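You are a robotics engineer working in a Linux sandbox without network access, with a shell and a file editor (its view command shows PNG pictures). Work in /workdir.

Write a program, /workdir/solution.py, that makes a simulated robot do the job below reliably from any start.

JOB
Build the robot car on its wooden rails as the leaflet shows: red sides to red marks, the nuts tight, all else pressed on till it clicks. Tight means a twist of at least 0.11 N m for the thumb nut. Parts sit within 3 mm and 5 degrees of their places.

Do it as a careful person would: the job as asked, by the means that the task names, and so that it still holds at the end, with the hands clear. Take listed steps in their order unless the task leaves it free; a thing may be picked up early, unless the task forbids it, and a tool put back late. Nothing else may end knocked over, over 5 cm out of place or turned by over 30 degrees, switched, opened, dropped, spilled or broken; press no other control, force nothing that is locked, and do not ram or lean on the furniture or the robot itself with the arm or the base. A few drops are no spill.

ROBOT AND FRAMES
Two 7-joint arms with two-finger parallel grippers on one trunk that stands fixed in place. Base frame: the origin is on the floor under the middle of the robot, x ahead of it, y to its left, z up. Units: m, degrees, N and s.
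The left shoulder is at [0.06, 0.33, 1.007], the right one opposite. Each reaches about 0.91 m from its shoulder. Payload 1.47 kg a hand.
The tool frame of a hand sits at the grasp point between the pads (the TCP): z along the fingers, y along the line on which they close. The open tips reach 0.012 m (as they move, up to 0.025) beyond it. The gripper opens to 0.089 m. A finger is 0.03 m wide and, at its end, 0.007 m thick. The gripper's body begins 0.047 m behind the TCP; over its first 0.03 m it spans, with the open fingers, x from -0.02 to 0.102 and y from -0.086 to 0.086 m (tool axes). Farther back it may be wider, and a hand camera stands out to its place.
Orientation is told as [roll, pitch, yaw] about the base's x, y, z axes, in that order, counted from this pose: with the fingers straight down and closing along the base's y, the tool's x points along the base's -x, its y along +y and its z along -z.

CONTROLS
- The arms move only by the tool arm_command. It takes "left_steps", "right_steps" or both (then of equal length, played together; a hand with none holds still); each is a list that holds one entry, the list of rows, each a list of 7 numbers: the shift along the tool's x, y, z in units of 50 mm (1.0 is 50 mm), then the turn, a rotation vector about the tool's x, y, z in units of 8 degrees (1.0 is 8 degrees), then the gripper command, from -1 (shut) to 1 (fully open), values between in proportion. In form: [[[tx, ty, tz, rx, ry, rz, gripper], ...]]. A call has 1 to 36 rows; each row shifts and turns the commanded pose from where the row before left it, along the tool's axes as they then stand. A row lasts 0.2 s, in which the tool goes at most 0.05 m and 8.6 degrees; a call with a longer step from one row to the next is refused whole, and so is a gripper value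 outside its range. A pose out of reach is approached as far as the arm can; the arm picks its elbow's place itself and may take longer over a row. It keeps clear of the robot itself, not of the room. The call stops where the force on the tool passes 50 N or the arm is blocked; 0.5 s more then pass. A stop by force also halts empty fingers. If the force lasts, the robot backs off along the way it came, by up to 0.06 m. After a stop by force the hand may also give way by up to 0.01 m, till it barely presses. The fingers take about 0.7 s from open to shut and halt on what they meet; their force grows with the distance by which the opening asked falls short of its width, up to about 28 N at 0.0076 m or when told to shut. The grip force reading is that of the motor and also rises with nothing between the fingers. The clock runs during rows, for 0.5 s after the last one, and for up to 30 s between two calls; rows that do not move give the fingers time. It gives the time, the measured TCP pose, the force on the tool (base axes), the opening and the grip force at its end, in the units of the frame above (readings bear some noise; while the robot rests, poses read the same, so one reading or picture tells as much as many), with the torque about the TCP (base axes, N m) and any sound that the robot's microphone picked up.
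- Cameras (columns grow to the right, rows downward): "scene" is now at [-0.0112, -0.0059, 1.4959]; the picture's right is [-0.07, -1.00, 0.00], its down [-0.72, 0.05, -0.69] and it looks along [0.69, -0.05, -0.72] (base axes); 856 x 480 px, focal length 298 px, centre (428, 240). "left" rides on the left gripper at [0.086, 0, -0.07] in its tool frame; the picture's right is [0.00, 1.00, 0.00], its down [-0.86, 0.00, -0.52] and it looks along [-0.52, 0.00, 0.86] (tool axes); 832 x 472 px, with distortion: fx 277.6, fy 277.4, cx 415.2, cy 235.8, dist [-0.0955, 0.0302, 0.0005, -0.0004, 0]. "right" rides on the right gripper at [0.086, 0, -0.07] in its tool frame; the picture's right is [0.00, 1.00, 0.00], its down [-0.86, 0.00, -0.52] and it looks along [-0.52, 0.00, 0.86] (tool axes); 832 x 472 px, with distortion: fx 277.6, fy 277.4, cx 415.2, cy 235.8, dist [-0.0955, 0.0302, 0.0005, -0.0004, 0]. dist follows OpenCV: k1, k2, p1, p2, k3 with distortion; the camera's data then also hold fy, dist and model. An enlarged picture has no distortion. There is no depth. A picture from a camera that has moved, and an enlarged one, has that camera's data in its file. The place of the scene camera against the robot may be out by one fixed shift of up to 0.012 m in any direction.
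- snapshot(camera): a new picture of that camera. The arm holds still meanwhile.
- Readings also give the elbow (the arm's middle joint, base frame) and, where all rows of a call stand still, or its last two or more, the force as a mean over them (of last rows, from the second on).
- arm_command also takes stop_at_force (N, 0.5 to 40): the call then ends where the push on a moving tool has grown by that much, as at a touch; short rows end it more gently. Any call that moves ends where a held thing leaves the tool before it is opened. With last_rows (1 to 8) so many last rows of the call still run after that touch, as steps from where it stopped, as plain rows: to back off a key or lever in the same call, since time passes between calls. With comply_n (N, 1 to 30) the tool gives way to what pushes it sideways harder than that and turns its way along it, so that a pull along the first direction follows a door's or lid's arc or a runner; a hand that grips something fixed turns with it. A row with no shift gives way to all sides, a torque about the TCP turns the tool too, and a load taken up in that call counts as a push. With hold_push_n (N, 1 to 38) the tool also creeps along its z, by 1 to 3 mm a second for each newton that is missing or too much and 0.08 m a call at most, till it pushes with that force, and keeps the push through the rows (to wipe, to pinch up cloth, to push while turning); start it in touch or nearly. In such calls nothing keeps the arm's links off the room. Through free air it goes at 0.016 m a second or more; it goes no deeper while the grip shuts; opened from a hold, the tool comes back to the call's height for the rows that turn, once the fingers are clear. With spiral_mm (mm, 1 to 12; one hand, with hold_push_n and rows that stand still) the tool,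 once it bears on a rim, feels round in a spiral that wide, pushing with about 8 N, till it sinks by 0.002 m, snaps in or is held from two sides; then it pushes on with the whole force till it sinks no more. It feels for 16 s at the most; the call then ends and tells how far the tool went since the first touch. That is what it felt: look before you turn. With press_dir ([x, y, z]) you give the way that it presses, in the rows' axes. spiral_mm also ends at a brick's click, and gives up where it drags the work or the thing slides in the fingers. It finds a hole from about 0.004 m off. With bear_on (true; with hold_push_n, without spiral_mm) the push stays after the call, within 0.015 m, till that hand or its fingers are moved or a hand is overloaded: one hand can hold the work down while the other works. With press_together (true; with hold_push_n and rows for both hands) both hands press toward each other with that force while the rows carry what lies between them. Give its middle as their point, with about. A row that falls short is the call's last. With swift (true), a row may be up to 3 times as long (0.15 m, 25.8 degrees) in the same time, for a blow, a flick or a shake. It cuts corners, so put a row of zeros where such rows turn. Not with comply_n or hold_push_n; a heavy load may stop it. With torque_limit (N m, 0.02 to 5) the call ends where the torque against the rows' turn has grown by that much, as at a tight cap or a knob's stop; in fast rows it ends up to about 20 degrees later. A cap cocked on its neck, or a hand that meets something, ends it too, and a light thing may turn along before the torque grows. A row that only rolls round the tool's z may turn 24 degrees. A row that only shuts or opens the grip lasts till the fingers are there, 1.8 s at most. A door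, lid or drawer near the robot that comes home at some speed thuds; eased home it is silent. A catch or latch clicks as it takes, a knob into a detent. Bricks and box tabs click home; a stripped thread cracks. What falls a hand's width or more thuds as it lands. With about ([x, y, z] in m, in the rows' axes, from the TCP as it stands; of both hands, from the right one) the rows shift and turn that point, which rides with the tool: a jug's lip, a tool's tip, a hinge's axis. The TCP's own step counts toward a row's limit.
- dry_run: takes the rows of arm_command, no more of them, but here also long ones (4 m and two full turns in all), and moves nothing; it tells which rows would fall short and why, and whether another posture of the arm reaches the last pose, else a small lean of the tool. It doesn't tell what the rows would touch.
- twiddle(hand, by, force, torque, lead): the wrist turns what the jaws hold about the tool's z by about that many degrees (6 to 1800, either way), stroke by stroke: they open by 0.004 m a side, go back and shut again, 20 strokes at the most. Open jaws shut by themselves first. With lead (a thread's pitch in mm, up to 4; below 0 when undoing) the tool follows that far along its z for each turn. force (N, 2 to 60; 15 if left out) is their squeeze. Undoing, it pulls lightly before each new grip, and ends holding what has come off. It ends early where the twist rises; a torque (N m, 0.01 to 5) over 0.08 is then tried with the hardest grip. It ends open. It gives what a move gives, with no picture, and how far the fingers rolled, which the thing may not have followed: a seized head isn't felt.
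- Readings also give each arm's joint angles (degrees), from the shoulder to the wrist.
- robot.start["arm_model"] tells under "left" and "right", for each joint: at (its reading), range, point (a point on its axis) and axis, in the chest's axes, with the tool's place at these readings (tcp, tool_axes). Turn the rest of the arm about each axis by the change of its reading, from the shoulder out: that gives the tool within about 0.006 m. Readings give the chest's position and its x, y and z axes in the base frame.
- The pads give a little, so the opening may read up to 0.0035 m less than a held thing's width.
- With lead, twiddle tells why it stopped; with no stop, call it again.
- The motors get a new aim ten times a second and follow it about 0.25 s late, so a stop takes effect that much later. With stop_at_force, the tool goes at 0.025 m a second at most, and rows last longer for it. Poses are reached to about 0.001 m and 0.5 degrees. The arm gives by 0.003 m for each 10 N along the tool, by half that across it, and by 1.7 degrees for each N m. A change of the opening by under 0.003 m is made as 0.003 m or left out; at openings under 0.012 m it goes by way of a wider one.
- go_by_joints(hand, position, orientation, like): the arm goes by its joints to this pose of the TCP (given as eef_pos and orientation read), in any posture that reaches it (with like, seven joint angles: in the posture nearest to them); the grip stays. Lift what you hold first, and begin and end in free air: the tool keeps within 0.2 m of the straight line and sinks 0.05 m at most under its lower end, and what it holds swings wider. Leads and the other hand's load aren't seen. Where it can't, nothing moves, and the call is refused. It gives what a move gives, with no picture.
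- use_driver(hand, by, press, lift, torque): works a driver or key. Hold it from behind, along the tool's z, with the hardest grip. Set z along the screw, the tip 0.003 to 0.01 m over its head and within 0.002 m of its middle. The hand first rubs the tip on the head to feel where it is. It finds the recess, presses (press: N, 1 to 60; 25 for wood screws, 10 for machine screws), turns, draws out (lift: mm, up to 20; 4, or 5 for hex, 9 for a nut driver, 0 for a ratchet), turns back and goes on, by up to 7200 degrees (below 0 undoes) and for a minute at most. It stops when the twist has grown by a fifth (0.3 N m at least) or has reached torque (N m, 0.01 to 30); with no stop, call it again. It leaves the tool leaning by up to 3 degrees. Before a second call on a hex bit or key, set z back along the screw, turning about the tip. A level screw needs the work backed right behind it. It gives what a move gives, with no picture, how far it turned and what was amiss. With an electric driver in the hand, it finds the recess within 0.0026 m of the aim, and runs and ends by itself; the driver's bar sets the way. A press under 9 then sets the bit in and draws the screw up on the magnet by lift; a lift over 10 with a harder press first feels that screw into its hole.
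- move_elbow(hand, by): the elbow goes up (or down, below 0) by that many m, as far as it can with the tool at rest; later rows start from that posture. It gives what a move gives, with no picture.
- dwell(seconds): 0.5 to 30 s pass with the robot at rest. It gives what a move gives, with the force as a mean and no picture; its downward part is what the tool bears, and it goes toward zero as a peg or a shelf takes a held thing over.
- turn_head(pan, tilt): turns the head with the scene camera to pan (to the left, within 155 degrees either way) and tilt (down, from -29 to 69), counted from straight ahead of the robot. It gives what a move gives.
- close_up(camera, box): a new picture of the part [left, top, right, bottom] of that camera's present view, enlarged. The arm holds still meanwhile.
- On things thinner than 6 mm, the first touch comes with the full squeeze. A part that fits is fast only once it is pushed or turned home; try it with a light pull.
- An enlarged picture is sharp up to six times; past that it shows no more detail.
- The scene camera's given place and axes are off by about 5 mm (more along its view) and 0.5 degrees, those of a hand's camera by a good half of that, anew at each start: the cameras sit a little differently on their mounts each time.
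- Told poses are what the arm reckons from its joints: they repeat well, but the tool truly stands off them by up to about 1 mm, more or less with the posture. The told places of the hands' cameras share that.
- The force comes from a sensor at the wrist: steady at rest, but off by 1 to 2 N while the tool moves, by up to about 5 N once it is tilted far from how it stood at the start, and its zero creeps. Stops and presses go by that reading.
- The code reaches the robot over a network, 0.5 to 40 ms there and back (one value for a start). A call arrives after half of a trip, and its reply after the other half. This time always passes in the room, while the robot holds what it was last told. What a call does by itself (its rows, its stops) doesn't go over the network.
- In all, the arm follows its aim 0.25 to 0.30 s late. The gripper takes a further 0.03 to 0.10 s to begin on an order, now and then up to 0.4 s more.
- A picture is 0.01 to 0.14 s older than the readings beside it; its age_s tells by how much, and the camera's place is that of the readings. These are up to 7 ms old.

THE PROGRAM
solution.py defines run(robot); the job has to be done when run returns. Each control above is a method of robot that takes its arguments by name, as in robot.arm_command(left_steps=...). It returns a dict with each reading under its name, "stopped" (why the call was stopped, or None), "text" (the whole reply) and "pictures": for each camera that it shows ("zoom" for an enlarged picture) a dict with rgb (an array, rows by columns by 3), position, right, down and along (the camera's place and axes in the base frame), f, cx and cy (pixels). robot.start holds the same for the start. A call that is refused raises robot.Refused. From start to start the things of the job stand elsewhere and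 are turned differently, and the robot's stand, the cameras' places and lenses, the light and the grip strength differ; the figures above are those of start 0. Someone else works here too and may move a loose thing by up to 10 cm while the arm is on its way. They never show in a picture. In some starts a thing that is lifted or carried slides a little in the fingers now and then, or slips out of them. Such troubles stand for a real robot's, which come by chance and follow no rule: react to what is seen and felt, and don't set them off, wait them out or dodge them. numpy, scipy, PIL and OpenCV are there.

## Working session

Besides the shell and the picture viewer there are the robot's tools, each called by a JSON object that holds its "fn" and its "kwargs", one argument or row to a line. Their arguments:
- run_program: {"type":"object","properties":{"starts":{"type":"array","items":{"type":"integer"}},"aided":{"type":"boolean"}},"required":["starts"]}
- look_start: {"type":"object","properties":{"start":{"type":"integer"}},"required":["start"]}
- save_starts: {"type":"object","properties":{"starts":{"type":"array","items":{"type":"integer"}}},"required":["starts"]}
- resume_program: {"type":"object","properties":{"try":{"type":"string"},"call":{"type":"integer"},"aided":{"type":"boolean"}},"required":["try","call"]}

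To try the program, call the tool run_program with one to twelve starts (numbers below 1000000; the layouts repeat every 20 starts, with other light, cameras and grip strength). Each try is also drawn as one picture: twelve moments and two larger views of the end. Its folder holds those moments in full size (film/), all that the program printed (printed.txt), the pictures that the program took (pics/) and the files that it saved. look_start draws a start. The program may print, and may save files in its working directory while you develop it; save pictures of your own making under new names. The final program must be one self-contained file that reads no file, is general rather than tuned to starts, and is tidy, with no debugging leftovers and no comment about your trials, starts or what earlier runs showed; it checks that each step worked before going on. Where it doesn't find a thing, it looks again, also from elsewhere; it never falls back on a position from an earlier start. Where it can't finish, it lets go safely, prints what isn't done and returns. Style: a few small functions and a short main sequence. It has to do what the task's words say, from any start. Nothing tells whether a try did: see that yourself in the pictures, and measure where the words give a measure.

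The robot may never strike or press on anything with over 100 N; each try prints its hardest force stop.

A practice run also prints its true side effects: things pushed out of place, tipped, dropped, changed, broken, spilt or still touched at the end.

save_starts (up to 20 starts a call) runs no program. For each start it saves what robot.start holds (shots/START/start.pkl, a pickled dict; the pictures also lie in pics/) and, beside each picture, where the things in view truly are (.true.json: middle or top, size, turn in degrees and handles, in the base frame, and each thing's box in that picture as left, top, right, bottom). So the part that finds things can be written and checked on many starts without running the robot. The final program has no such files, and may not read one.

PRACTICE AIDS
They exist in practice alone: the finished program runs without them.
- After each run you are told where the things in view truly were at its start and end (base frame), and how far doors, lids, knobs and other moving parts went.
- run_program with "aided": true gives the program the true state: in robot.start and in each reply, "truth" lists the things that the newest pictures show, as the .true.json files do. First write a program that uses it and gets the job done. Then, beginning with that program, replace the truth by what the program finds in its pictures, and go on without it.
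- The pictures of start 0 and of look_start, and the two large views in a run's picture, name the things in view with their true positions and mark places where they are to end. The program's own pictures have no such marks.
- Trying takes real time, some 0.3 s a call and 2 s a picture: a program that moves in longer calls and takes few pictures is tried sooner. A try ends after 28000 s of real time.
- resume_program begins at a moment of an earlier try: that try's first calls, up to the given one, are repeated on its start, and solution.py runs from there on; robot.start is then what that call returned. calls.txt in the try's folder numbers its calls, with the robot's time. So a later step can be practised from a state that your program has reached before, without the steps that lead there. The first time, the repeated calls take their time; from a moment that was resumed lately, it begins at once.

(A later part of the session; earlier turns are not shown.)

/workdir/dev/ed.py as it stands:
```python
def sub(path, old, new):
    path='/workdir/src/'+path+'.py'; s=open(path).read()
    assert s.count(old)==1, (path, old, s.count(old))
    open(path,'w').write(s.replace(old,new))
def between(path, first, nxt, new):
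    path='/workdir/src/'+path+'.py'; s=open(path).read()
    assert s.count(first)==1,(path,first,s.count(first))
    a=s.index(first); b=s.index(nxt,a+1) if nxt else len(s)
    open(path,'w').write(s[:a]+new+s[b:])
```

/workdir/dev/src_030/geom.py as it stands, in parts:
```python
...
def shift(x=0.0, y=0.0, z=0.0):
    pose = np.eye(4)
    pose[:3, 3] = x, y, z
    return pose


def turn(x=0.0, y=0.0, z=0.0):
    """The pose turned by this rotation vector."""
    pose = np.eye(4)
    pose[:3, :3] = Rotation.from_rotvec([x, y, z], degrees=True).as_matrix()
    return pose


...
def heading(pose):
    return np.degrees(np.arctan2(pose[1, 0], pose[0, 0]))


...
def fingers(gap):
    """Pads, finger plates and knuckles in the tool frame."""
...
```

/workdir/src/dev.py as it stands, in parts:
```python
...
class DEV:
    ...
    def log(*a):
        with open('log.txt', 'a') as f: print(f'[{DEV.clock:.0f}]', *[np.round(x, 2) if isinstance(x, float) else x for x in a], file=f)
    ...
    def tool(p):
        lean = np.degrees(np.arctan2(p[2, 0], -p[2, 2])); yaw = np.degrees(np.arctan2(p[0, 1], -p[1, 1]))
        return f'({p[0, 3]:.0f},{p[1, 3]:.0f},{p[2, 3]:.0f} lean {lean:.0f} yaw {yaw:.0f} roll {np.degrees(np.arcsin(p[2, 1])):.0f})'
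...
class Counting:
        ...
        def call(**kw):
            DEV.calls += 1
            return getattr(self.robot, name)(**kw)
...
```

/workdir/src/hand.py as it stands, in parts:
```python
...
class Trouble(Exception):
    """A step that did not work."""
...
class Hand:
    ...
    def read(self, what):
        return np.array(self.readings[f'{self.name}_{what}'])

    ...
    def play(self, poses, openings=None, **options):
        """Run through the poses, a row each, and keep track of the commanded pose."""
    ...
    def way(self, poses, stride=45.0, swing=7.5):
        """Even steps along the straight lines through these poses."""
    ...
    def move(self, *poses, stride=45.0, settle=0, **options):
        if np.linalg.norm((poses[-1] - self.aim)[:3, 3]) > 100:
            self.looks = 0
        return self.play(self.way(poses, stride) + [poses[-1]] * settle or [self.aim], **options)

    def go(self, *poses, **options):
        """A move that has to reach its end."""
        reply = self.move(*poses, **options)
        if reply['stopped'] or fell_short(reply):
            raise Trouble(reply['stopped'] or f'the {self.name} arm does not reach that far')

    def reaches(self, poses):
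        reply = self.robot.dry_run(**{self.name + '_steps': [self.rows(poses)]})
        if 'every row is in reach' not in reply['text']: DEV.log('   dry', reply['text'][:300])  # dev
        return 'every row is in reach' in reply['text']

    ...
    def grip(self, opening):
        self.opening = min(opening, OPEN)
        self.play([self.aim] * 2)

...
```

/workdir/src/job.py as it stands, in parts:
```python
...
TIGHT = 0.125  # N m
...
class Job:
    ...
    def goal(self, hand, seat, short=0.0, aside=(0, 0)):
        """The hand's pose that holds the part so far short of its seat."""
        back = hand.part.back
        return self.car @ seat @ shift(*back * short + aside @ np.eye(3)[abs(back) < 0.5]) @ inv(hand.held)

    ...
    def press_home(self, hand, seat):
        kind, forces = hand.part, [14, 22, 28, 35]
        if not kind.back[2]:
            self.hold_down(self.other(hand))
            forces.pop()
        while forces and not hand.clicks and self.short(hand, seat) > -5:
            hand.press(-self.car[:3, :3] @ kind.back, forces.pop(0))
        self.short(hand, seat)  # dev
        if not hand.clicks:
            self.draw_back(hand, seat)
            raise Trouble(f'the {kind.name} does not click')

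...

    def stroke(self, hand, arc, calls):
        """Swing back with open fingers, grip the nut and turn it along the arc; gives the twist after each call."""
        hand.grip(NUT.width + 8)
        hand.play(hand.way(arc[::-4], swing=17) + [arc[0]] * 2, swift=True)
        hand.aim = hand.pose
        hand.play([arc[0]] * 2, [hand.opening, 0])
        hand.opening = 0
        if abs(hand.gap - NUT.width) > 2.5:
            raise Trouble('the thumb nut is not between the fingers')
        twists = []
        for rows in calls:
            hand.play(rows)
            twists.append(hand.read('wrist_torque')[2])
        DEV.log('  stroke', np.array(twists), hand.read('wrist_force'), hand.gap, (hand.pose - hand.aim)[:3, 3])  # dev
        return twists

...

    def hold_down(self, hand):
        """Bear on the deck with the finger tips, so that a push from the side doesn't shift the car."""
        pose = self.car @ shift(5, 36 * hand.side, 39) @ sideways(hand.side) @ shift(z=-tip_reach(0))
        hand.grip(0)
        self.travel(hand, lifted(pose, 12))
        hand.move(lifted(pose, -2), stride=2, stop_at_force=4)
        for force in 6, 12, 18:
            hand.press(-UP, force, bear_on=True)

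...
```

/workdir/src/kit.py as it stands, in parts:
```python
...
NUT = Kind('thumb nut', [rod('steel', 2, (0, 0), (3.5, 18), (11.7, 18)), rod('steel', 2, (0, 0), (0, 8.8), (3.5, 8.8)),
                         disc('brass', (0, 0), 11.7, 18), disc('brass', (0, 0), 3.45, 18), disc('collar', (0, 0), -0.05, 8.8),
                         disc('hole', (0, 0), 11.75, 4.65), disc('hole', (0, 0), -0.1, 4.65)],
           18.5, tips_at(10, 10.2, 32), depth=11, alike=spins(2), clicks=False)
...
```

```bash
cd /workdir && cat src/plan.py src/dev.py dev/x_drop.py dev/mix.py dev/go.py dev/summ.py dev/t_case.py build.py
```

```text
# ---------------------------------------------------------------- choosing how to take a part

GAPE = 6  # by how much the fingers stand wider than the part
DROP = 8  # from this high at most, a part is let go over the mat
Move = collections.namedtuple('Move', 'cost hand pose grasp width goal')  # takes a part from pose to goal


def footholds(flat, out, cell):
    """Where the finger tips may stand over a part that is given as cells, each with how far its two
    faces stand out: for a small, a middling and a large patch of touch, no deeper than is needed."""
    for x in np.arange(flat[:, 0].min() - 11, flat[:, 0].max() + 12, 2 * cell):
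        across, depths = abs(flat[:, 0] - x), np.arange(flat[:, 1].min(), flat[:, 1].min() + 62, cell)
        near, ahead = across < 17.5, flat[across < 17.5, 1] - depths[:, None]
        faces = np.where(ahead < 1.5, out[:, None, near], -99).max(axis=2, initial=-99)
        touch = (across[near] < 14) & (ahead < -2) & (ahead > -36) & (out[:, None, near] > faces[..., None] - 0.7).all(axis=0)
        area, width = touch.sum(axis=1) * cell ** 2, faces.sum(axis=0)
        grade = np.digitize(area, (10, 30, 70, 160, 330))
        for k in np.flatnonzero((np.diff(grade, prepend=0) > 0) & (width > 4.5) & (width < 80)):
            tips = x, (faces[0, k] - faces[1, k]) / 2, depths[k]
            yield tips, width[k], area[k], flat[near][touch[k]].mean(axis=0)


@functools.cache
def pinches(kind):
    """Ways to pinch the part from all round: the tool's poses in its frame, the widths, and how poor each hold is."""
    radius, cell = np.linalg.norm(kind.size) / 2, max(1.2, kind.size.max() / 60)
    span = np.arange(-radius, radius, cell)
    grid, holds = np.array([(x, 0, z) for x in span for z in span]), []
    for frame in shift(*kind.centre) @ np.array([turn(), turn(z=90), turn(x=90)]):
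        out = np.array([5000 - first_hit([(kind.solids, np.eye(4))], eye, unit(place(frame, grid) - eye))[0]
                        for eye in place(frame, [(0, 5000, 0), (0, -5000, 0)])])
        hit = np.isfinite(out).all(axis=0)
        for hand in frame @ spins(1, 48):
            flat, weight = (place(inv(hand), points)[..., ::2] for points in (place(frame, grid[hit]), kind.weight))
            for tips, width, area, touch in footholds(flat, out[:, hit], cell):
                pose = hand @ shift(*tips - UP * tip_reach(width))
                cost = 0.8 * np.exp(-area / 40) + np.linalg.norm(touch - weight) / 60
                holds += [(pose, width, cost), (pose * [-1, -1, 1, 1], width, cost)]
    return [np.array(values) for values in zip(*holds)]


def hand_boxes(width):
    """The room that the hand takes to grip this width: middles and half sizes in the tool frame."""
    tip, half = tip_reach(width), (width + GAPE) / 2
    boxes = [(-13.5, 13.5, half + 7, -20, tip), (-15.8, 15.8, half + 7, -20, tip - 2.3),
             (-8, 8, half + 14, -20, tip - 11.5), (-18, 18, half + 28, -47, tip - 33),
             (-28, 28, 86, -82, -47), (-56, 40, 50, -290, -82), (0, 108, 22, -100, -60)]
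    x0, x1, y, z0, z1 = np.moveaxis([np.broadcast_arrays(*row, tip)[:5] for row in boxes], 0, -1)
    return np.stack([x0 + x1, 0 * y, z0 + z1], -1) / 2, np.stack([x1 - x0, 2 * y, z1 - z0], -1) / 2


def hand_lowest(poses, widths):
    middles, halves = hand_boxes(widths)
    up = poses[..., None, 2, :3]
    return (middles * up - halves * abs(up)).sum(axis=-1).min(axis=-1) + poses[..., 2, 3]


def hand_gaps(pose, width, points):
    """How far each point stays outside the hand."""
    middles, halves = hand_boxes(width)
    return (abs(place(inv(pose), points).T.copy() - middles[..., None]) - halves[..., None]).max(axis=1).min(axis=0)


def strain(hand, poses, widths, floor, play=0):
    """How awkward these poses are for the hand; infinite where it can't be there.

    With play, the floor may halt it that much short of a pose.
    """
    turned, wrist = angle(poses, leaning(25)), poses[:, 1, 3] - 247 * poses[:, 1, 2]
    some = np.flatnonzero((turned < 115) & (poses[:, 2, 2] < -0.1) & (abs(poses[:, 2, 1]) < 0.7)
                          & (abs(wrist) < 420) & (hand.side * wrist > -150))
    costs, poses = np.full(len(poses), np.inf), poses[some]
    x, y, z = np.einsum('nij,ni->jn', poses[:, :3, :3], hand.shoulder - 70 * UP - poses[:, :3, 3])
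    stretch = np.hypot(np.hypot(x, y) - 76, z + 247)
    short = np.maximum(floor + 0.8 - hand_lowest(poses, np.broadcast_to(widths, costs.shape)[some]), 0)
    costs[some] = np.where((stretch < 643) & (short <= play),
                           0.6 * (turned[some] / 110) ** 2 + np.maximum(stretch - 600, 0) / 300 + short / 5, np.inf)
    return costs


def shell(solids):
    """Points on the top and the sides of some solids, as if they reached down to the mat."""
    eye, grid = 5000 * UP, np.dstack([*np.mgrid[-100:101:2.5, -90:91:2.5], np.zeros((81, 73))])
    tops = np.fmax(5000 - first_hit([(solids, np.eye(4))], eye, unit(grid.reshape(-1, 3) - eye))[0], -RAILS)
    tops = tops.reshape(grid.shape[:2])
    feet = np.maximum(cv2.erode(tops, np.ones((3, 3))) - 1, 2 - RAILS)
    return np.vstack([(grid + (tops - drop)[..., None] * UP)[tops - drop > feet] for drop in range(0, 170, 5)])


def clutter(views, known, car):
    """Points over the mat where no picture shows a free line of sight, other than through known things."""
    ground = np.array([(x, y, -RAILS) for x in range(-200, 160, 4) for y in range(-440, 441, 4)])
    covers = [cv2.dilate(view.cover(known + view.hand), np.ones((3, 3)), iterations=int(view.f / 250)) for view in views]
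    points = []
    for height in 5, 14, 23, 33, 47, 61:
        level, votes = place(car, ground + height * UP), []
        for view, cover in zip(views, covers):
            free = view.masks['mat'] | view.masks['wood'] * (height > 10) | ~view.masks['black'] & (height > 40)
            pixels = view.pixels(level)
            votes.append(np.where(view.shows(level) & (view.at(cover, pixels) == 0), view.at(free, pixels), -1.0))
        points.append(level[np.max(votes, axis=0) == 0])
    return np.vstack(points)


def cheapest(moves):
    return sorted(moves, key=lambda move: move.cost)


class Planner:
    """Chooses a hand and a hold for a loose part: one that sets it on the car if there is any,
    else one that puts it down on the mat in a better way."""

    def __init__(self, kind, pose, seat, mat, car_points, clutter_points, failed):
        self.kind, self.pose, self.seat, self.mat, self.failed = kind, pose, seat, mat, failed
        self.points, self.hard = np.vstack([car_points, clutter_points]), len(car_points)
        self.tree, self.middle = cKDTree(self.points), car_points[:, 1].mean()
        self.unusual = np.inf if kind.laid_out is kind else 2  # only what needs a stand is set in with any pinch

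    def crowding(self, pose, width):
        """How much is in the hand's way; infinite where it would meet the car."""
        near = np.array(self.tree.query_ball_point(place(pose, [0, 0, -60]), 135), int)
        gaps = hand_gaps(pose, width, self.points[near])
        if (gaps[near < self.hard] < 0.7).any():
            return np.inf
        return 0.25 * np.sqrt(np.clip(1 - gaps / 4, 0, 1).sum())

    def hindrance(self, pose, width):
        """The crowding of a hold, and more if one like it has failed before."""
        return self.crowding(pose, width) + 1.5 * sum(
            np.linalg.norm(twist(inv(old) @ pose) * [1, 1, 1, 0.4, 0.4, 0.4]) < 10 for old in self.failed)

    def places(self, hand):
        """Poses for the part on roomy spots of the mat, and what it costs to put it there."""
        def cost(spot):
            tools = np.array([shift(*spot + 35 * UP) @ leaning(lean) for lean in (-25, 0, 65)])
            room = self.tree.query(spot + 5 * UP)[0] - self.kind.size.max() / 2
            return (np.sum(np.minimum([self.crowding(tool, 50) for tool in tools], 4) / 8)
                    + np.minimum(strain(hand, tools, 50, self.mat - 20), 1).sum() / 2 + max(25 - room, 0) / 10
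                    + np.linalg.norm(spot - self.pose[:3, 3]) / 1500 + np.linalg.norm(spot - self.seat[:3, 3]) / 1000)

        spots = [np.array([x, self.middle + hand.side * y, self.mat]) for x in range(500, 800, 20) for y in range(0, 380, 20)]
        spots = sorted(spots, key=cost)[:4:3]
        turns = (spins(2, 12)[:, None] @ self.kind.lies @ shift(*-self.kind.centre)).reshape(-1, 4, 4)
        poses = [shift(*spot - UP * self.kind.lowest(pose)) @ pose for spot in spots for pose in turns]
        return poses, 1.2 + np.repeat([cost(spot) for spot in spots], len(turns))

    def prospects(self, hand):
        """The places, each with the cost of the whole way to the seat, if need be by way of further places."""
        kind, (places, prices) = self.kind, self.places(hand)
        grasps, widths, costs = pinches(kind)
        uses = sum(hand_lowest(lie @ grasps, widths) > kind.lowest(lie) + 0.8 - drop for lie in kind.lies for drop in (0, DROP))
        odds = (4.0 ** uses - 1) * np.where(strain(hand, self.seat @ grasps, widths, self.mat) < np.inf, 4, 1)
        picks = DICE.choice(len(odds), min(np.count_nonzero(odds), 2500), replace=False, p=odds / odds.sum())
        usual = (kind.alike[:, None] @ kind.grasps).reshape(-1, 4, 4)
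        grasps = np.vstack([grasps[picks], usual])
        widths, costs = np.r_[widths[picks], [kind.width] * len(usual)], np.r_[costs[picks], [0] * len(usual)]
        ends = strain(hand, self.seat @ grasps, widths, self.mat)
        ends[:len(picks)] += self.unusual
        for k in np.flatnonzero(ends[:len(picks)] < np.inf):
            ends[k] += self.crowding(self.seat @ grasps[k], widths[k])
        takes, puts = (np.array([strain(hand, pose @ grasps, widths, self.mat, play) for pose in places]) for play in (0, DROP))
        totals = np.full(len(places), np.inf)
        for _ in range(4):
            onward = costs + np.minimum(ends, (puts + totals[:, None]).min(axis=0))
            totals = prices + (takes + onward).min(axis=1)
        return [(pose, total) for pose, total in zip(places, totals) if total < np.inf and (
            angle(pose @ kind.alike, self.pose).min() > 20 or np.linalg.norm((pose - self.pose)[:3, 3]) > 50)]

    def moves(self, hand, holds, goals, usual=False):
        """The best moves that take the part with one of these holds to one of these goals."""
        picks = DICE.permutation(len(holds[0]) * len(self.kind.alike))[:80000]
        poses = self.pose @ self.kind.alike[picks // len(holds[0])]
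        grasps, widths, costs = (values[picks % len(holds[0])] for values in holds)
        costs += strain(hand, poses @ grasps, widths, self.mat) + max(0, hand.side * (self.middle - self.pose[1, 3])) / 400
        poses, grasps, widths, costs = (values[costs < np.inf][:5000] for values in (poses, grasps, widths, costs))
        table = np.array([price + costs + strain(hand, goal @ grasps, widths, self.mat, DROP) for goal, price in goals])
        hindrance, moves, worst = functools.cache(lambda k: self.hindrance(poses[k] @ grasps[k], widths[k])), [], np.inf
        for j, k in np.argwhere(table < np.inf)[np.argsort(table[table < np.inf])]:
            if table[j, k] > worst:
                break
            cost, goal = table[j, k] + hindrance(k), goals[j][0]
            if cost < worst and not usual:
                cost += self.crowding(goal @ grasps[k], widths[k])
            if cost < worst:
                moves = cheapest(moves + [Move(cost, hand, poses[k], grasps[k], widths[k], goal)])[:30]
                worst = moves[-1].cost if len(moves) == 30 else np.inf
        return moves

    def refuge(self, move):
        """Where to leave the part if the move fails: where it lay, unless that was not on the mat."""
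        rests = self.kind.laid_out.lowest(self.pose), self.kind.lowest(self.pose)
        if move.goal is not self.seat or min(abs(rests - np.array([self.kind.rest, 0]) - self.mat)) < 2:
            return move.pose
        places, prices = self.places(move.hand)
        return places[np.argmin(prices + strain(move.hand, places @ move.grasp, move.width, self.mat, DROP))]

    def choices(self, hands):
        """Some good moves, the best first."""
        kind, count = self.kind, len(self.kind.grasps)
        usual = kind.grasps, np.full(count, float(kind.width)), 0.15 * np.arange(count)
        moves = [move for hand in hands for move in self.moves(hand, usual, [(self.seat, 0)], True)]
        yield from cheapest(move for move in moves if move.cost < 1.6)[:12]
        for hand in hands:
            moves += self.moves(hand, pinches(kind), [*self.prospects(hand), (self.seat, self.unusual)])
        yield from cheapest(moves)[::3]
import time, pickle, resource
from PIL import Image
np.set_printoptions(precision=2, suppress=True, linewidth=200)
class DEV:
    n = 0; last = None; clock = 0; quiet = False; t0 = time.time(); lines = []
    @staticmethod
    def log(*a):
        with open('log.txt', 'a') as f: print(f'[{DEV.clock:.0f}]', *[np.round(x, 2) if isinstance(x, float) else x for x in a], file=f)
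    @staticmethod
    def reply(hand, r, options):
        DEV.clock = r['clock']
        extra = {k: v for k, v in r.items() if not k.startswith(('left_', 'right_', 'chest', 'head', 'text', 'pict', 'clock', 'stopped', 'truth', 'arm_model')) and 'joints allow' not in k and 'so far' not in k}
        if ('hold_push_n' in options or 'torque_limit' in options or extra or r['stopped']) and not DEV.quiet:
            DEV.log('   ', hand.name[0], {k: v for k, v in options.items() if k not in ('press_dir', 'about')}, hand.pose[:3, 3], 'F', hand.read('wrist_force'), 'T', hand.read('wrist_torque'), 'gap', hand.gap, (r['stopped'] or '')[8:75], extra)
    @staticmethod
    def view(hand, view):
        DEV.n += 1; view.n = DEV.n; view.marks = view.rgb.copy()
        pickle.dump(dict(jpg=cv2.imencode('.png', view.rgb)[1], f=view.f, centre=view.centre, told=view.told, pose=view.pose, gap=getattr(hand, 'gap', 0), hand=getattr(hand, 'name', 'scene')), open(f'v{view.n:03d}.pkl', 'wb'))
    @staticmethod
    def fitted(view, points, offsets):
        if not hasattr(view, 'marks'): return
        for (u, v), o in zip(view.pixels(points), offsets):
            cv2.circle(view.marks, (int(round(u)), int(round(v))), 1, (255, 0, 255) if abs(o) < .35 else (0, 255, 0), -1)
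        if hasattr(view, 'n'): Image.fromarray(view.marks).save(f'v{view.n:03d}.jpg', quality=88)
    @staticmethod
    def tool(p):
        lean = np.degrees(np.arctan2(p[2, 0], -p[2, 2])); yaw = np.degrees(np.arctan2(p[0, 1], -p[1, 1]))
        return f'({p[0, 3]:.0f},{p[1, 3]:.0f},{p[2, 3]:.0f} lean {lean:.0f} yaw {yaw:.0f} roll {np.degrees(np.arcsin(p[2, 1])):.0f})'
    @staticmethod
    def lie(p):
        k = abs(p[2, :3]).argmax(); a = (k + 1) % 3 if k != 2 else 0; a = 2 if k != 2 else 0
        return f'up {"+" if p[2, k] > 0 else "-"}{"xyz"[k]} tilt {np.degrees(np.arccos(min(1, abs(p[2, k])))):.0f} {"xyz"[a]}@{np.degrees(np.arctan2(p[1, a], p[0, a])):.0f}'
    @staticmethod
    def move(kind, m, seat):
        DEV.log('  plan', m.hand.name, m.cost, 'w', m.width, 'at', DEV.tool(m.pose @ m.grasp), 'to', 'seat' if m.goal is seat else (place(m.goal, kind.centre)[:2], DEV.lie(m.goal)), DEV.tool(m.goal @ m.grasp))
    @staticmethod
    def drawn(view, shape, pose):
        for u, w in view.pixels(outlines(view.pose[:3, 3], np.linalg.norm(shape.size) / 80, shape.solids, pose)[0]): cv2.circle(view.marks, (int(u), int(w)), 1, (255, 0, 255), -1)
        Image.fromarray(view.marks).save(f'v{view.n:03d}.jpg', quality=88)
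    attempts = 99; count = 0; carry = None; skip_screw = False; press = {}; calls = 0; first = 0; last_step = 99; state = None; hook = None
    @staticmethod
    def save(job, k):
        st = dict(call=DEV.calls, car=job.car.tolist(), mat=float(job.mat), hands={s: dict(correction=h.correction.tolist(), opening=h.opening, bias=h.bias.tolist(), aim=h.aim.tolist(), lens={a: h.lens[a] for a in ('f', 'cx', 'cy', 'dist')}, model=h.model) for s, h in zip(SIDES, job.hands)}, extra=getattr(job, 'dev_extra', None))
        pickle.dump(st, open(f'state{k}.pkl', 'wb'))
        DEV.log(f'=== {k} call {DEV.calls} wall {time.time() - DEV.t0:.0f} cpu {time.process_time():.0f} MB {resource.getrusage(0).ru_maxrss // 1024}')
class Counting:
    def __init__(self, robot):
        self.robot, self.Refused, self.start = robot, robot.Refused, dict(robot.start)
    def __getattr__(self, name):
        def call(**kw):
            DEV.calls += 1
            return getattr(self.robot, name)(**kw)
        return call
def run(robot):
    robot = Counting(robot)
    st = DEV.state
    if st:
        DEV.calls = st['call']
        robot.start['pictures'] = {n: dict(st['hands'][s]['lens'], rgb=np.zeros((472, 832, 3))) for s, n in ((1, 'left'), (-1, 'right'))}
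        robot.start['arm_model'] = {n: st['hands'][s]['model'] for s, n in ((1, 'left'), (-1, 'right'))}
        if 'left_eef_pos' not in robot.start: robot.start.update({k: v for k, v in robot.dwell(seconds=0.5).items() if k != 'pictures'})
    job = Job(robot)
    if st:
        job.car = np.array(st['car']); job.mat = st.get('mat', job.car[2, 3] - RAILS)
        for s, h in zip(SIDES, job.hands):
            h.correction, h.opening, h.bias = np.array(st['hands'][s]['correction']), st['hands'][s]['opening'], np.array(st['hands'][s]['bias'])
            h.aim = np.array(st['hands'][s].get('aim', h.pose))
        for kind, seat in STEPS[:DEV.first]: job.add(kind, seat)
    else:
        job.get_ready()
    if DEV.hook: return DEV.hook(job)
    lost = set()
    for k, (kind, seat) in enumerate(STEPS):
        if DEV.first <= k:
            DEV.save(job, k); DEV.step = k
            if k > DEV.last_step: break
            if (11 in lost and k > 11) or (k > 17 and k - 18 in lost): continue
            try:
                job.do(kind, seat)
            except Trouble as t:
                print('FAILED', k, kind.name, t); DEV.log('FAILED', k, kind.name, t); lost.add(k)
                if not DEV.carry: break
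                job.recover()
    DEV.save(job, 20)
    job.stand_clear()
DEV.skip_screw = True
DEV.attempts = 9
DEV.dropped = set()
DEV.drop_steps = getattr(DEV, 'drop_steps', range(20))
def carry(job, hand, above, near):
    import random
    if DEV.step in DEV.dropped or DEV.step not in DEV.drop_steps: return
    DEV.dropped.add(DEV.step)
    rnd = random.Random(int(1e3 * hand.lens['f']) + 1000 * DEV.step)
    height = job.safe_height(hand, [hand.aim, *hand.way([above], 25, 15)])
    ends = [at_height(end, max(height, end[2, 3])) for end in (hand.aim, above)]
    way = hand.way([*ends, above], 25) + [above] * 3
    hover = len(way)
    way += hand.way([above, near], 10)[len(hand.way([above], 10)):] + [near] * 2
    cut = rnd.randrange(1, len(way))
    way = (way + [near] * 2)[:cut + 2]
    width = hand.gap
    hand.play(way, [hand.opening] * cut + [min(width + 12, OPEN)] * 2)
    hand.opening = min(width + 12, OPEN)
    hand.play([hand.aim] * 3)
    DEV.log('DROP', hand.part.name, 'cut', cut, 'hover', hover, 'at', place(inv(job.car) @ hand.aim @ hand.held, hand.part.centre))
    raise Trouble('injected')
DEV.carry = carry
# usage: mix.py MODE MODE ... ; MODE = full | skip | drop:python-list ; each launched program takes the next mode
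import sys,subprocess,shutil,os
shutil.rmtree('/tmp/modes',ignore_errors=True); os.makedirs('/tmp/modes'); os.chmod('/tmp/modes',0o777)
s=f'''
def take_mode():
    import os
    for n, mode in enumerate({sys.argv[1:]!r}):
        try: os.close(os.open(f'/tmp/modes/{{n}}', os.O_CREAT | os.O_EXCL))
        except FileExistsError: continue
        except OSError: return {sys.argv[1:]!r}[os.getpid() % {len(sys.argv)-1}]
        return mode
    return 'skip'
plain_run = run
def run(robot):
    mode = take_mode(); DEV.log('MODE', mode); print(mode)
    DEV.skip_screw = mode != 'full'
    if mode.startswith('drop'): DEV.drop_steps = eval(mode[5:])
    else: DEV.carry = None; DEV.attempts = 99
    plain_run(robot)
'''
open('/tmp/x_mix.py','w').write(s)
subprocess.run(['python3','dev/go.py','99','dev/x_drop.py','/tmp/x_mix.py'])
# usage: go.py LAST [rundir FIRST] [extra.py ...]  -> builds solution.py for a (resumed) dev run
import sys,pickle,subprocess
a=[x for x in sys.argv[1:] if not x.endswith('.py')]; extra=[x for x in sys.argv[1:] if x.endswith('.py')]
s=f'DEV.last_step = {a[0]}\n'
if len(a)>1:
    st=pickle.load(open(f'runs/{a[1]}/state{a[2]}.pkl','rb'))
    s+=f'from numpy import array\nDEV.first = {int(a[2].rstrip("abcdefgh"))}\nDEV.state = {st!r}\n'
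    print('resume',a[1],'call',st['call'])
open('/tmp/x_go.py','w').write(s)
subprocess.run(['python3','build.py','/tmp/x_go.py',*extra])
import sys,glob,re
for d in sorted(glob.glob(f'/workdir/runs/{sys.argv[1]}*')):
    L=open(d+'/log.txt').read(); print(d.split('/')[-1], re.search(r'MODE (.*)',L).group(1) if 'MODE' in L else '', re.findall(r'wall.*',L)[-1])
    for k,blk in re.findall(r'=== (\d+) (.*?)(?====|\Z)',L,re.S):
        ev=[]
        for l in blk.splitlines():
            m=re.search(r'\] (TROUBLE|DROP|FAILED) (.*)',l)
            if m:
                t=m.group(2)
                if m.group(1)=='DROP': ev.append('DROP'+re.sub(r'\.\d*','',re.sub(r'\s+',' ',t[t.index('['):])))
                elif m.group(1)=='FAILED': ev.append('FAILED')
                elif 'injected' not in t:
                    for key,short in [('has moved','moved'),('in the way','way'),('not in the fingers','notin'),('stuck','stuck'),('gone from','gone'),('as it should','skew'),('place of','noplace'),('click','noclick'),('not go in','nogo'),('not sit in its','nosit'),('no way','noway'),('slipped','SLIP'),('between the','nutout'),('tight','loose'),('reach','reach')]:
                        if key in t: t=short; break
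                    ev.append(t[:50])
            elif re.search(r'\]\s+down',l): ev.append('put')
        if ev: print('  ',k,' '.join(ev))
# t_case.py RUN STEP lookoutview inspectview x y z : replays identify + planner offline
import sys,os,re,types; sys.path.insert(0,'/workdir/dev'); sys.path.insert(0,'/workdir')
import solution as S
from solution import *
from loadv import load
from t_graph import hands
def case(run,k,a,b,c):
    st=pickle.load(open(f'/workdir/runs/{run}/state{k}.pkl','rb')); car=np.array(st['car']); mat=st['mat']; kind,seat=STEPS[k]
    V=lambda n: load(f'/workdir/runs/{run}/v{n:03d}.pkl',S)
    outs,views=[V(a),V(a+1)],[V(b),V(b+1)]
    built=CHASSIS+[s.moved(t) for kk,t in STEPS[:k] for s in kk.solids]
    f=identify(views,kind,Find(0,0,shift(*np.array(c)-kind.centre),kind,views[:1]),mat)
    pts=clutter(outs+views,[(built,car),(f.shape.solids,f.pose)],car)
    return kind,f,Planner(kind,f.pose,car@seat,mat,place(car,shell(built)),pts,[]),pts,outs
if __name__=='__main__':
    run,k,a,b=sys.argv[1],*map(int,sys.argv[2:5]); kind,f,P,pts,outs=case(run,k,a,b,list(map(float,sys.argv[5:8])))
    print(DEV.lie(f.pose),f.likeness,'low',kind.lowest(f.pose)-P.mat,P.mat)
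    hand=hands[int(f.pose[1,3]<-55)]
    goals=P.prospects(hand); up=[g for g in goals if abs(g[0][2,2])>.9]; print('goals',len(goals),min(g[1] for g in goals),min(g[1] for g in up))
    for gs in goals,up:
        for m in P.moves(hand,pinches(kind),gs)[:30:8]:
            print(round(m.cost,2),'w',round(m.width),DEV.tool(m.pose@m.grasp),DEV.lie(m.goal),DEV.tool(m.goal@m.grasp),'crowd',round(P.crowding(m.pose@m.grasp,m.width),2),round(P.crowding(m.goal@m.grasp,m.width),2),'strain',strain(hand,np.array([m.pose@m.grasp,m.goal@m.grasp]),m.width,P.mat,DROP))
    im=np.zeros((800,1800,3),np.uint8)
    for p in pts[np.argsort(pts[:,2])]: cv2.circle(im,(int(900-2*(p[1]+55)),int(2*(890-p[0]))),3,[(80,80,255),(0,200,255),(0,255,0),(255,255,0),(255,120,0),(255,0,0)][min(5,int((p[2]-P.mat)/10.2))],-1)
    cv2.circle(im,(int(900-2*(f.pose[1,3]+55)),int(2*(890-f.pose[0,3]))),10,(255,255,255),-1)
    Image.fromarray(np.vstack([im,cv2.resize(np.hstack([v.rgb for v in outs]),(1800,510))])).resize((1350,982)).save('/tmp/a.png')
import sys,re
final='final' in sys.argv
names=['geom','see','find','hunt','kit','hand','plan','job']
extra=[a for a in sys.argv[1:] if a!='final']
src=''.join(open(f'src/{n}.py').read() for n in names)
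if final: src=''.join(l for l in src.splitlines(True) if not l.rstrip().endswith('# dev'))
else: src+='\n\n'+open('src/dev.py').read()+''.join('\n\n'+open(e).read() for e in extra)
open('solution.py','w').write(src)
compile(src,'solution.py','exec')
```

```bash
cd /workdir && cp -r src dev/src_032 && cat dev/ed.py && python3 - <<'EOF'
import sys; sys.path.insert(0,'/workdir/dev')
from ed import sub, between
# ---- 1 nut tightness
between('job','    def stroke(self','    def hold_down(self','''    def stroke(self, hand, arc, calls, opening=0):
        """Swing back with open fingers, grip the nut and turn it along the arc; gives the twist after each call."""
        hand.grip(NUT.width + 8)
        hand.play(hand.way(arc[::-4], swing=17) + [arc[0]] * 2, swift=True)
        hand.aim = hand.pose
        hand.play([arc[0]] * 2, [hand.opening, opening])
        hand.opening = opening
        if abs(hand.gap - max(NUT.width, opening)) > 2.5:
            raise Trouble('the thumb nut is not between the fingers')
        twists = []
        for rows in calls:
            hand.play(rows)
            twists.append(hand.read('wrist_torque')[2])
        DEV.log('  stroke', np.array(twists), hand.read('wrist_force'), hand.gap, (hand.pose - hand.aim)[:3, 3])  # dev
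        return np.array(twists)

    def tightness(self, hand, arc):
        """The twist that the nut resists: read in short steps, less what the same steps read with open fingers."""
        calls = [arc[2:-10:2]] + [[pose] for pose in arc[-10:]]
        twists = self.stroke(hand, arc, calls) - self.stroke(hand, arc, calls, NUT.width + 8)
        DEV.log('  tightness', twists, np.sort(twists)[-3:].mean())  # dev
        return np.sort(twists)[-3:].mean()

    def screw(self, hand, seat):
        """Run a nut down in strokes about its stud till it is tight, and then once more."""
        stud = self.car @ seat @ shift(z=1.2)
        ahead = np.degrees(np.arctan2(*(stud[:3, 3] - hand.shoulder)[1::-1])) - heading(stud)
        hand.part = None
        for half, grasp in itertools.product(range(64, 15, -8), NUT.grasps[:2]):
            arc = [stud @ turn(z=ahead - yaw) @ grasp for yaw in range(-half, half + 1, 4)]
            if hand.reaches(arc[::4]):
                break
        arc, twists = arc[2:-2], []
        DEV.log('  screw', ahead, half, DEV.tool(arc[len(arc) // 2]))  # dev
        hand.grip(NUT.width + 8)
        hand.go(arc[len(arc) // 2])
        for turns in np.arange(0, 9, len(arc) / 90):
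            twists.extend(self.stroke(hand, arc, [arc[2::2]]))
            if (twists[-1] - np.median(twists) > 0.05 or turns > 7) and self.tightness(hand, arc) > TIGHT:
                return self.stroke(hand, arc, [arc[2::2]])
        print('A thumb nut does not get as tight as it should.')

''')
# ---- 2 touch before pressing
sub('job','''            forces.pop()
        while forces''','''            forces.pop()
        hand.move(self.goal(hand, seat, -1), stride=1, stop_at_force=4)
        while forces''')
EOF
grep -n "stroke\|screw" runs/032_start45/log.txt | sed -n 1,45p | cut -c1-220
```

```text
def sub(path, old, new):
    path='/workdir/src/'+path+'.py'; s=open(path).read()
    assert s.count(old)==1, (path, old, s.count(old))
    open(path,'w').write(s.replace(old,new))
def between(path, first, nxt, new):
    path='/workdir/src/'+path+'.py'; s=open(path).read()
    assert s.count(first)==1,(path,first,s.count(first))
    a=s.index(first); b=s.index(nxt,a+1) if nxt else len(s)
    open(path,'w').write(s[:a]+new+s[b:])
220:[571]   screw 23.18 56 (794,-20,855 lean 40 yaw 23 roll 0)
221:[583]   stroke [-0.04] [-1.1  0.2 -0.1] 18.4 [ 0.05 -0.3   0.31]
222:[592]   stroke [-0.07] [-0.8  0.7  0.4] 18.9 [0.25 0.2  0.41]
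223:[602]   stroke [-0.1] [-1.9  0.  -0.6] 18.9 [-0.25  0.5   0.71]
224:[611]   stroke [-0.05] [-4.1  0.3  0.6] 18.9 [ 0.05 -0.3   0.31]
225:[619]   stroke [-0.03] [3.3 3.  0.5] 18.9 [ 0.55 -0.8   1.01]
226:[629]   stroke [0.01] [2.9 2.1 0.8] 18.4 [ 0.35 -0.5   0.41]
227:[646]   stroke [-0.14 -0.15 -0.13 -0.14 -0.15 -0.13 -0.1  -0.07 -0.08 -0.02 -0.06] [0.3 1.4 0.3] 18.4 [ 0.15 -0.8   0.31]
228:[655]   stroke [-0.03] [-0.1  1.6  0.8] 18.9 [ 0.15 -0.2  -0.69]
229:[664]   stroke [-0.06] [-1.3  0.3 -0.3] 18.9 [ 0.65 -0.9   0.51]
230:[672]   stroke [-0.07] [0.3 0.7 1.4] 18.9 [-0.25 -0.   -0.19]
231:[680]   stroke [-0.01] [-0.6  1.2  1.1] 18.4 [ 0.75 -0.7   0.81]
232:[688]   stroke [-0.05] [-0.5  0.8  0.8] 18.4 [ 0.45 -0.3  -0.59]
233:[697]   stroke [-0.06] [-1.9  1.2  0.1] 18.9 [-0.05 -0.5   0.21]
234:[706]   stroke [-0.05] [1.4 1.6 0.9] 18.9 [ 0.35 -0.5   0.61]
235:[713]   stroke [-0.02] [0.7 0.8 0.9] 18.9 [ 0.15 -0.    0.91]
236:[722]   stroke [-0.05] [-1.2  0.4  0.5] 18.9 [ 0.25 -0.    0.41]
237:[731]   stroke [-0.02] [0.2 0.3 0.9] 18.4 [ 0.85 -0.3  -0.09]
238:[739]   stroke [-0.01] [0.  0.7 0.7] 18.4 [-0.05 -0.8  -0.69]
239:[747]   stroke [-0.03] [-0.2  0.5  0.8] 18.4 [ 0.35 -0.    0.51]
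240:[756]   stroke [-0.07] [-1.3  0.7  0.6] 18.9 [ 0.15 -0.   -0.89]
241:[764]   stroke [-0.08] [-1.4  1.1  1.2] 18.9 [ 1.05 -0.4   0.31]
242:[772]   stroke [-0.06] [0.4 1.1 1.2] 18.9 [ 0.05  0.5  -0.09]
243:[780]   stroke [0.05] [-2.   0.6 -1.1] 18.9 [ 0.15 -0.7   0.01]
244:[798]   stroke [-0.02 -0.07 -0.1  -0.05  0.01  0.13  0.    0.01 -0.02  0.01 -0.02] [-1.1  1.4  1. ] 18.4 [ 0.15 -0.2   0.31]
245:[807]   stroke [-0.04] [-1.4  0.4  0.4] 18.9 [ 0.65 -0.2  -0.09]
246:[815]   stroke [-0.07] [-0.8  1.7  1.4] 18.9 [-0.35  0.1   0.31]
247:[824]   stroke [-0.02] [-1.   1.2  1.2] 18.9 [ 0.05 -0.    0.61]
248:[832]   stroke [-0.1] [-1.4  1.5  0.4] 18.9 [-0.15  0.1  -0.09]
249:[842]   stroke [-0.06] [-0.2  1.5  0.7] 18.9 [-0.25 -0.1   0.31]
250:[850]   stroke [0.] [-1.7  1.9  1.3] 18.9 [-0.15  0.1  -0.09]
251:[859]   stroke [0.05] [ 0.1 -1.2 -1.6] 18.9 [ 0.55 -0.2   0.91]
252:[876]   stroke [ 0.02 -0.01 -0.04 -0.05 -0.12 -0.06  0.01  0.06  0.03  0.01  0.02] [-1.5  0.9  1.1] 18.9 [-0.55  0.2  -0.39]
253:[884]   stroke [-0.02] [-1.8  1.2  1.2] 18.9 [-0.15 -0.1  -0.09]
254:[892]   stroke [0.02] [-5.1  0.9  2.7] 18.9 [-1.05  0.7   2.01]
255:[909]   stroke [ 0.05  0.04 -0.03 -0.06 -0.07 -0.14 -0.01  0.03  0.03  0.06  0.03] [-0.7  1.   1.1] 18.9 [ 0.65 -0.5   0.41]
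256:[917]   stroke [0.01] [-1.8  1.8  1.1] 18.9 [-0.25 -0.    0.01]
257:[926]   stroke [0.04] [-1.1 -0.5 -1.1] 18.9 [-0.25 -0.    1.01]
258:[944]   stroke [ 0.04  0.01  0.   -0.05 -0.04 -0.04 -0.09 -0.07  0.06  0.14  0.11] [0.6 5.3 1. ] 18.9 [-0.55 -0.4   0.71]
259:[954]   stroke [0.01] [-1.5  1.9  0.5] 18.9 [-0.85 -0.    0.41]
280:[1001]   screw 18.21 48 (797,-95,855 lean 32 yaw 18 roll 0)
281:[1011]   stroke [-0.05] [-4.5  3.4  1. ] 18.4 [-0.63 -0.24 -0.55]
282:[1019]   stroke [-0.03] [2.6 1.  0.8] 18.9 [ 0.27 -0.54  0.05]
283:[1027]   stroke [-0.08] [-0.8  0.3  0.9] 18.9 [ 0.17 -0.34  0.15]
284:[1034]   stroke [-0.03] [2.2 1.8 1.2] 18.4 [-0.03 -0.54  0.45]
```

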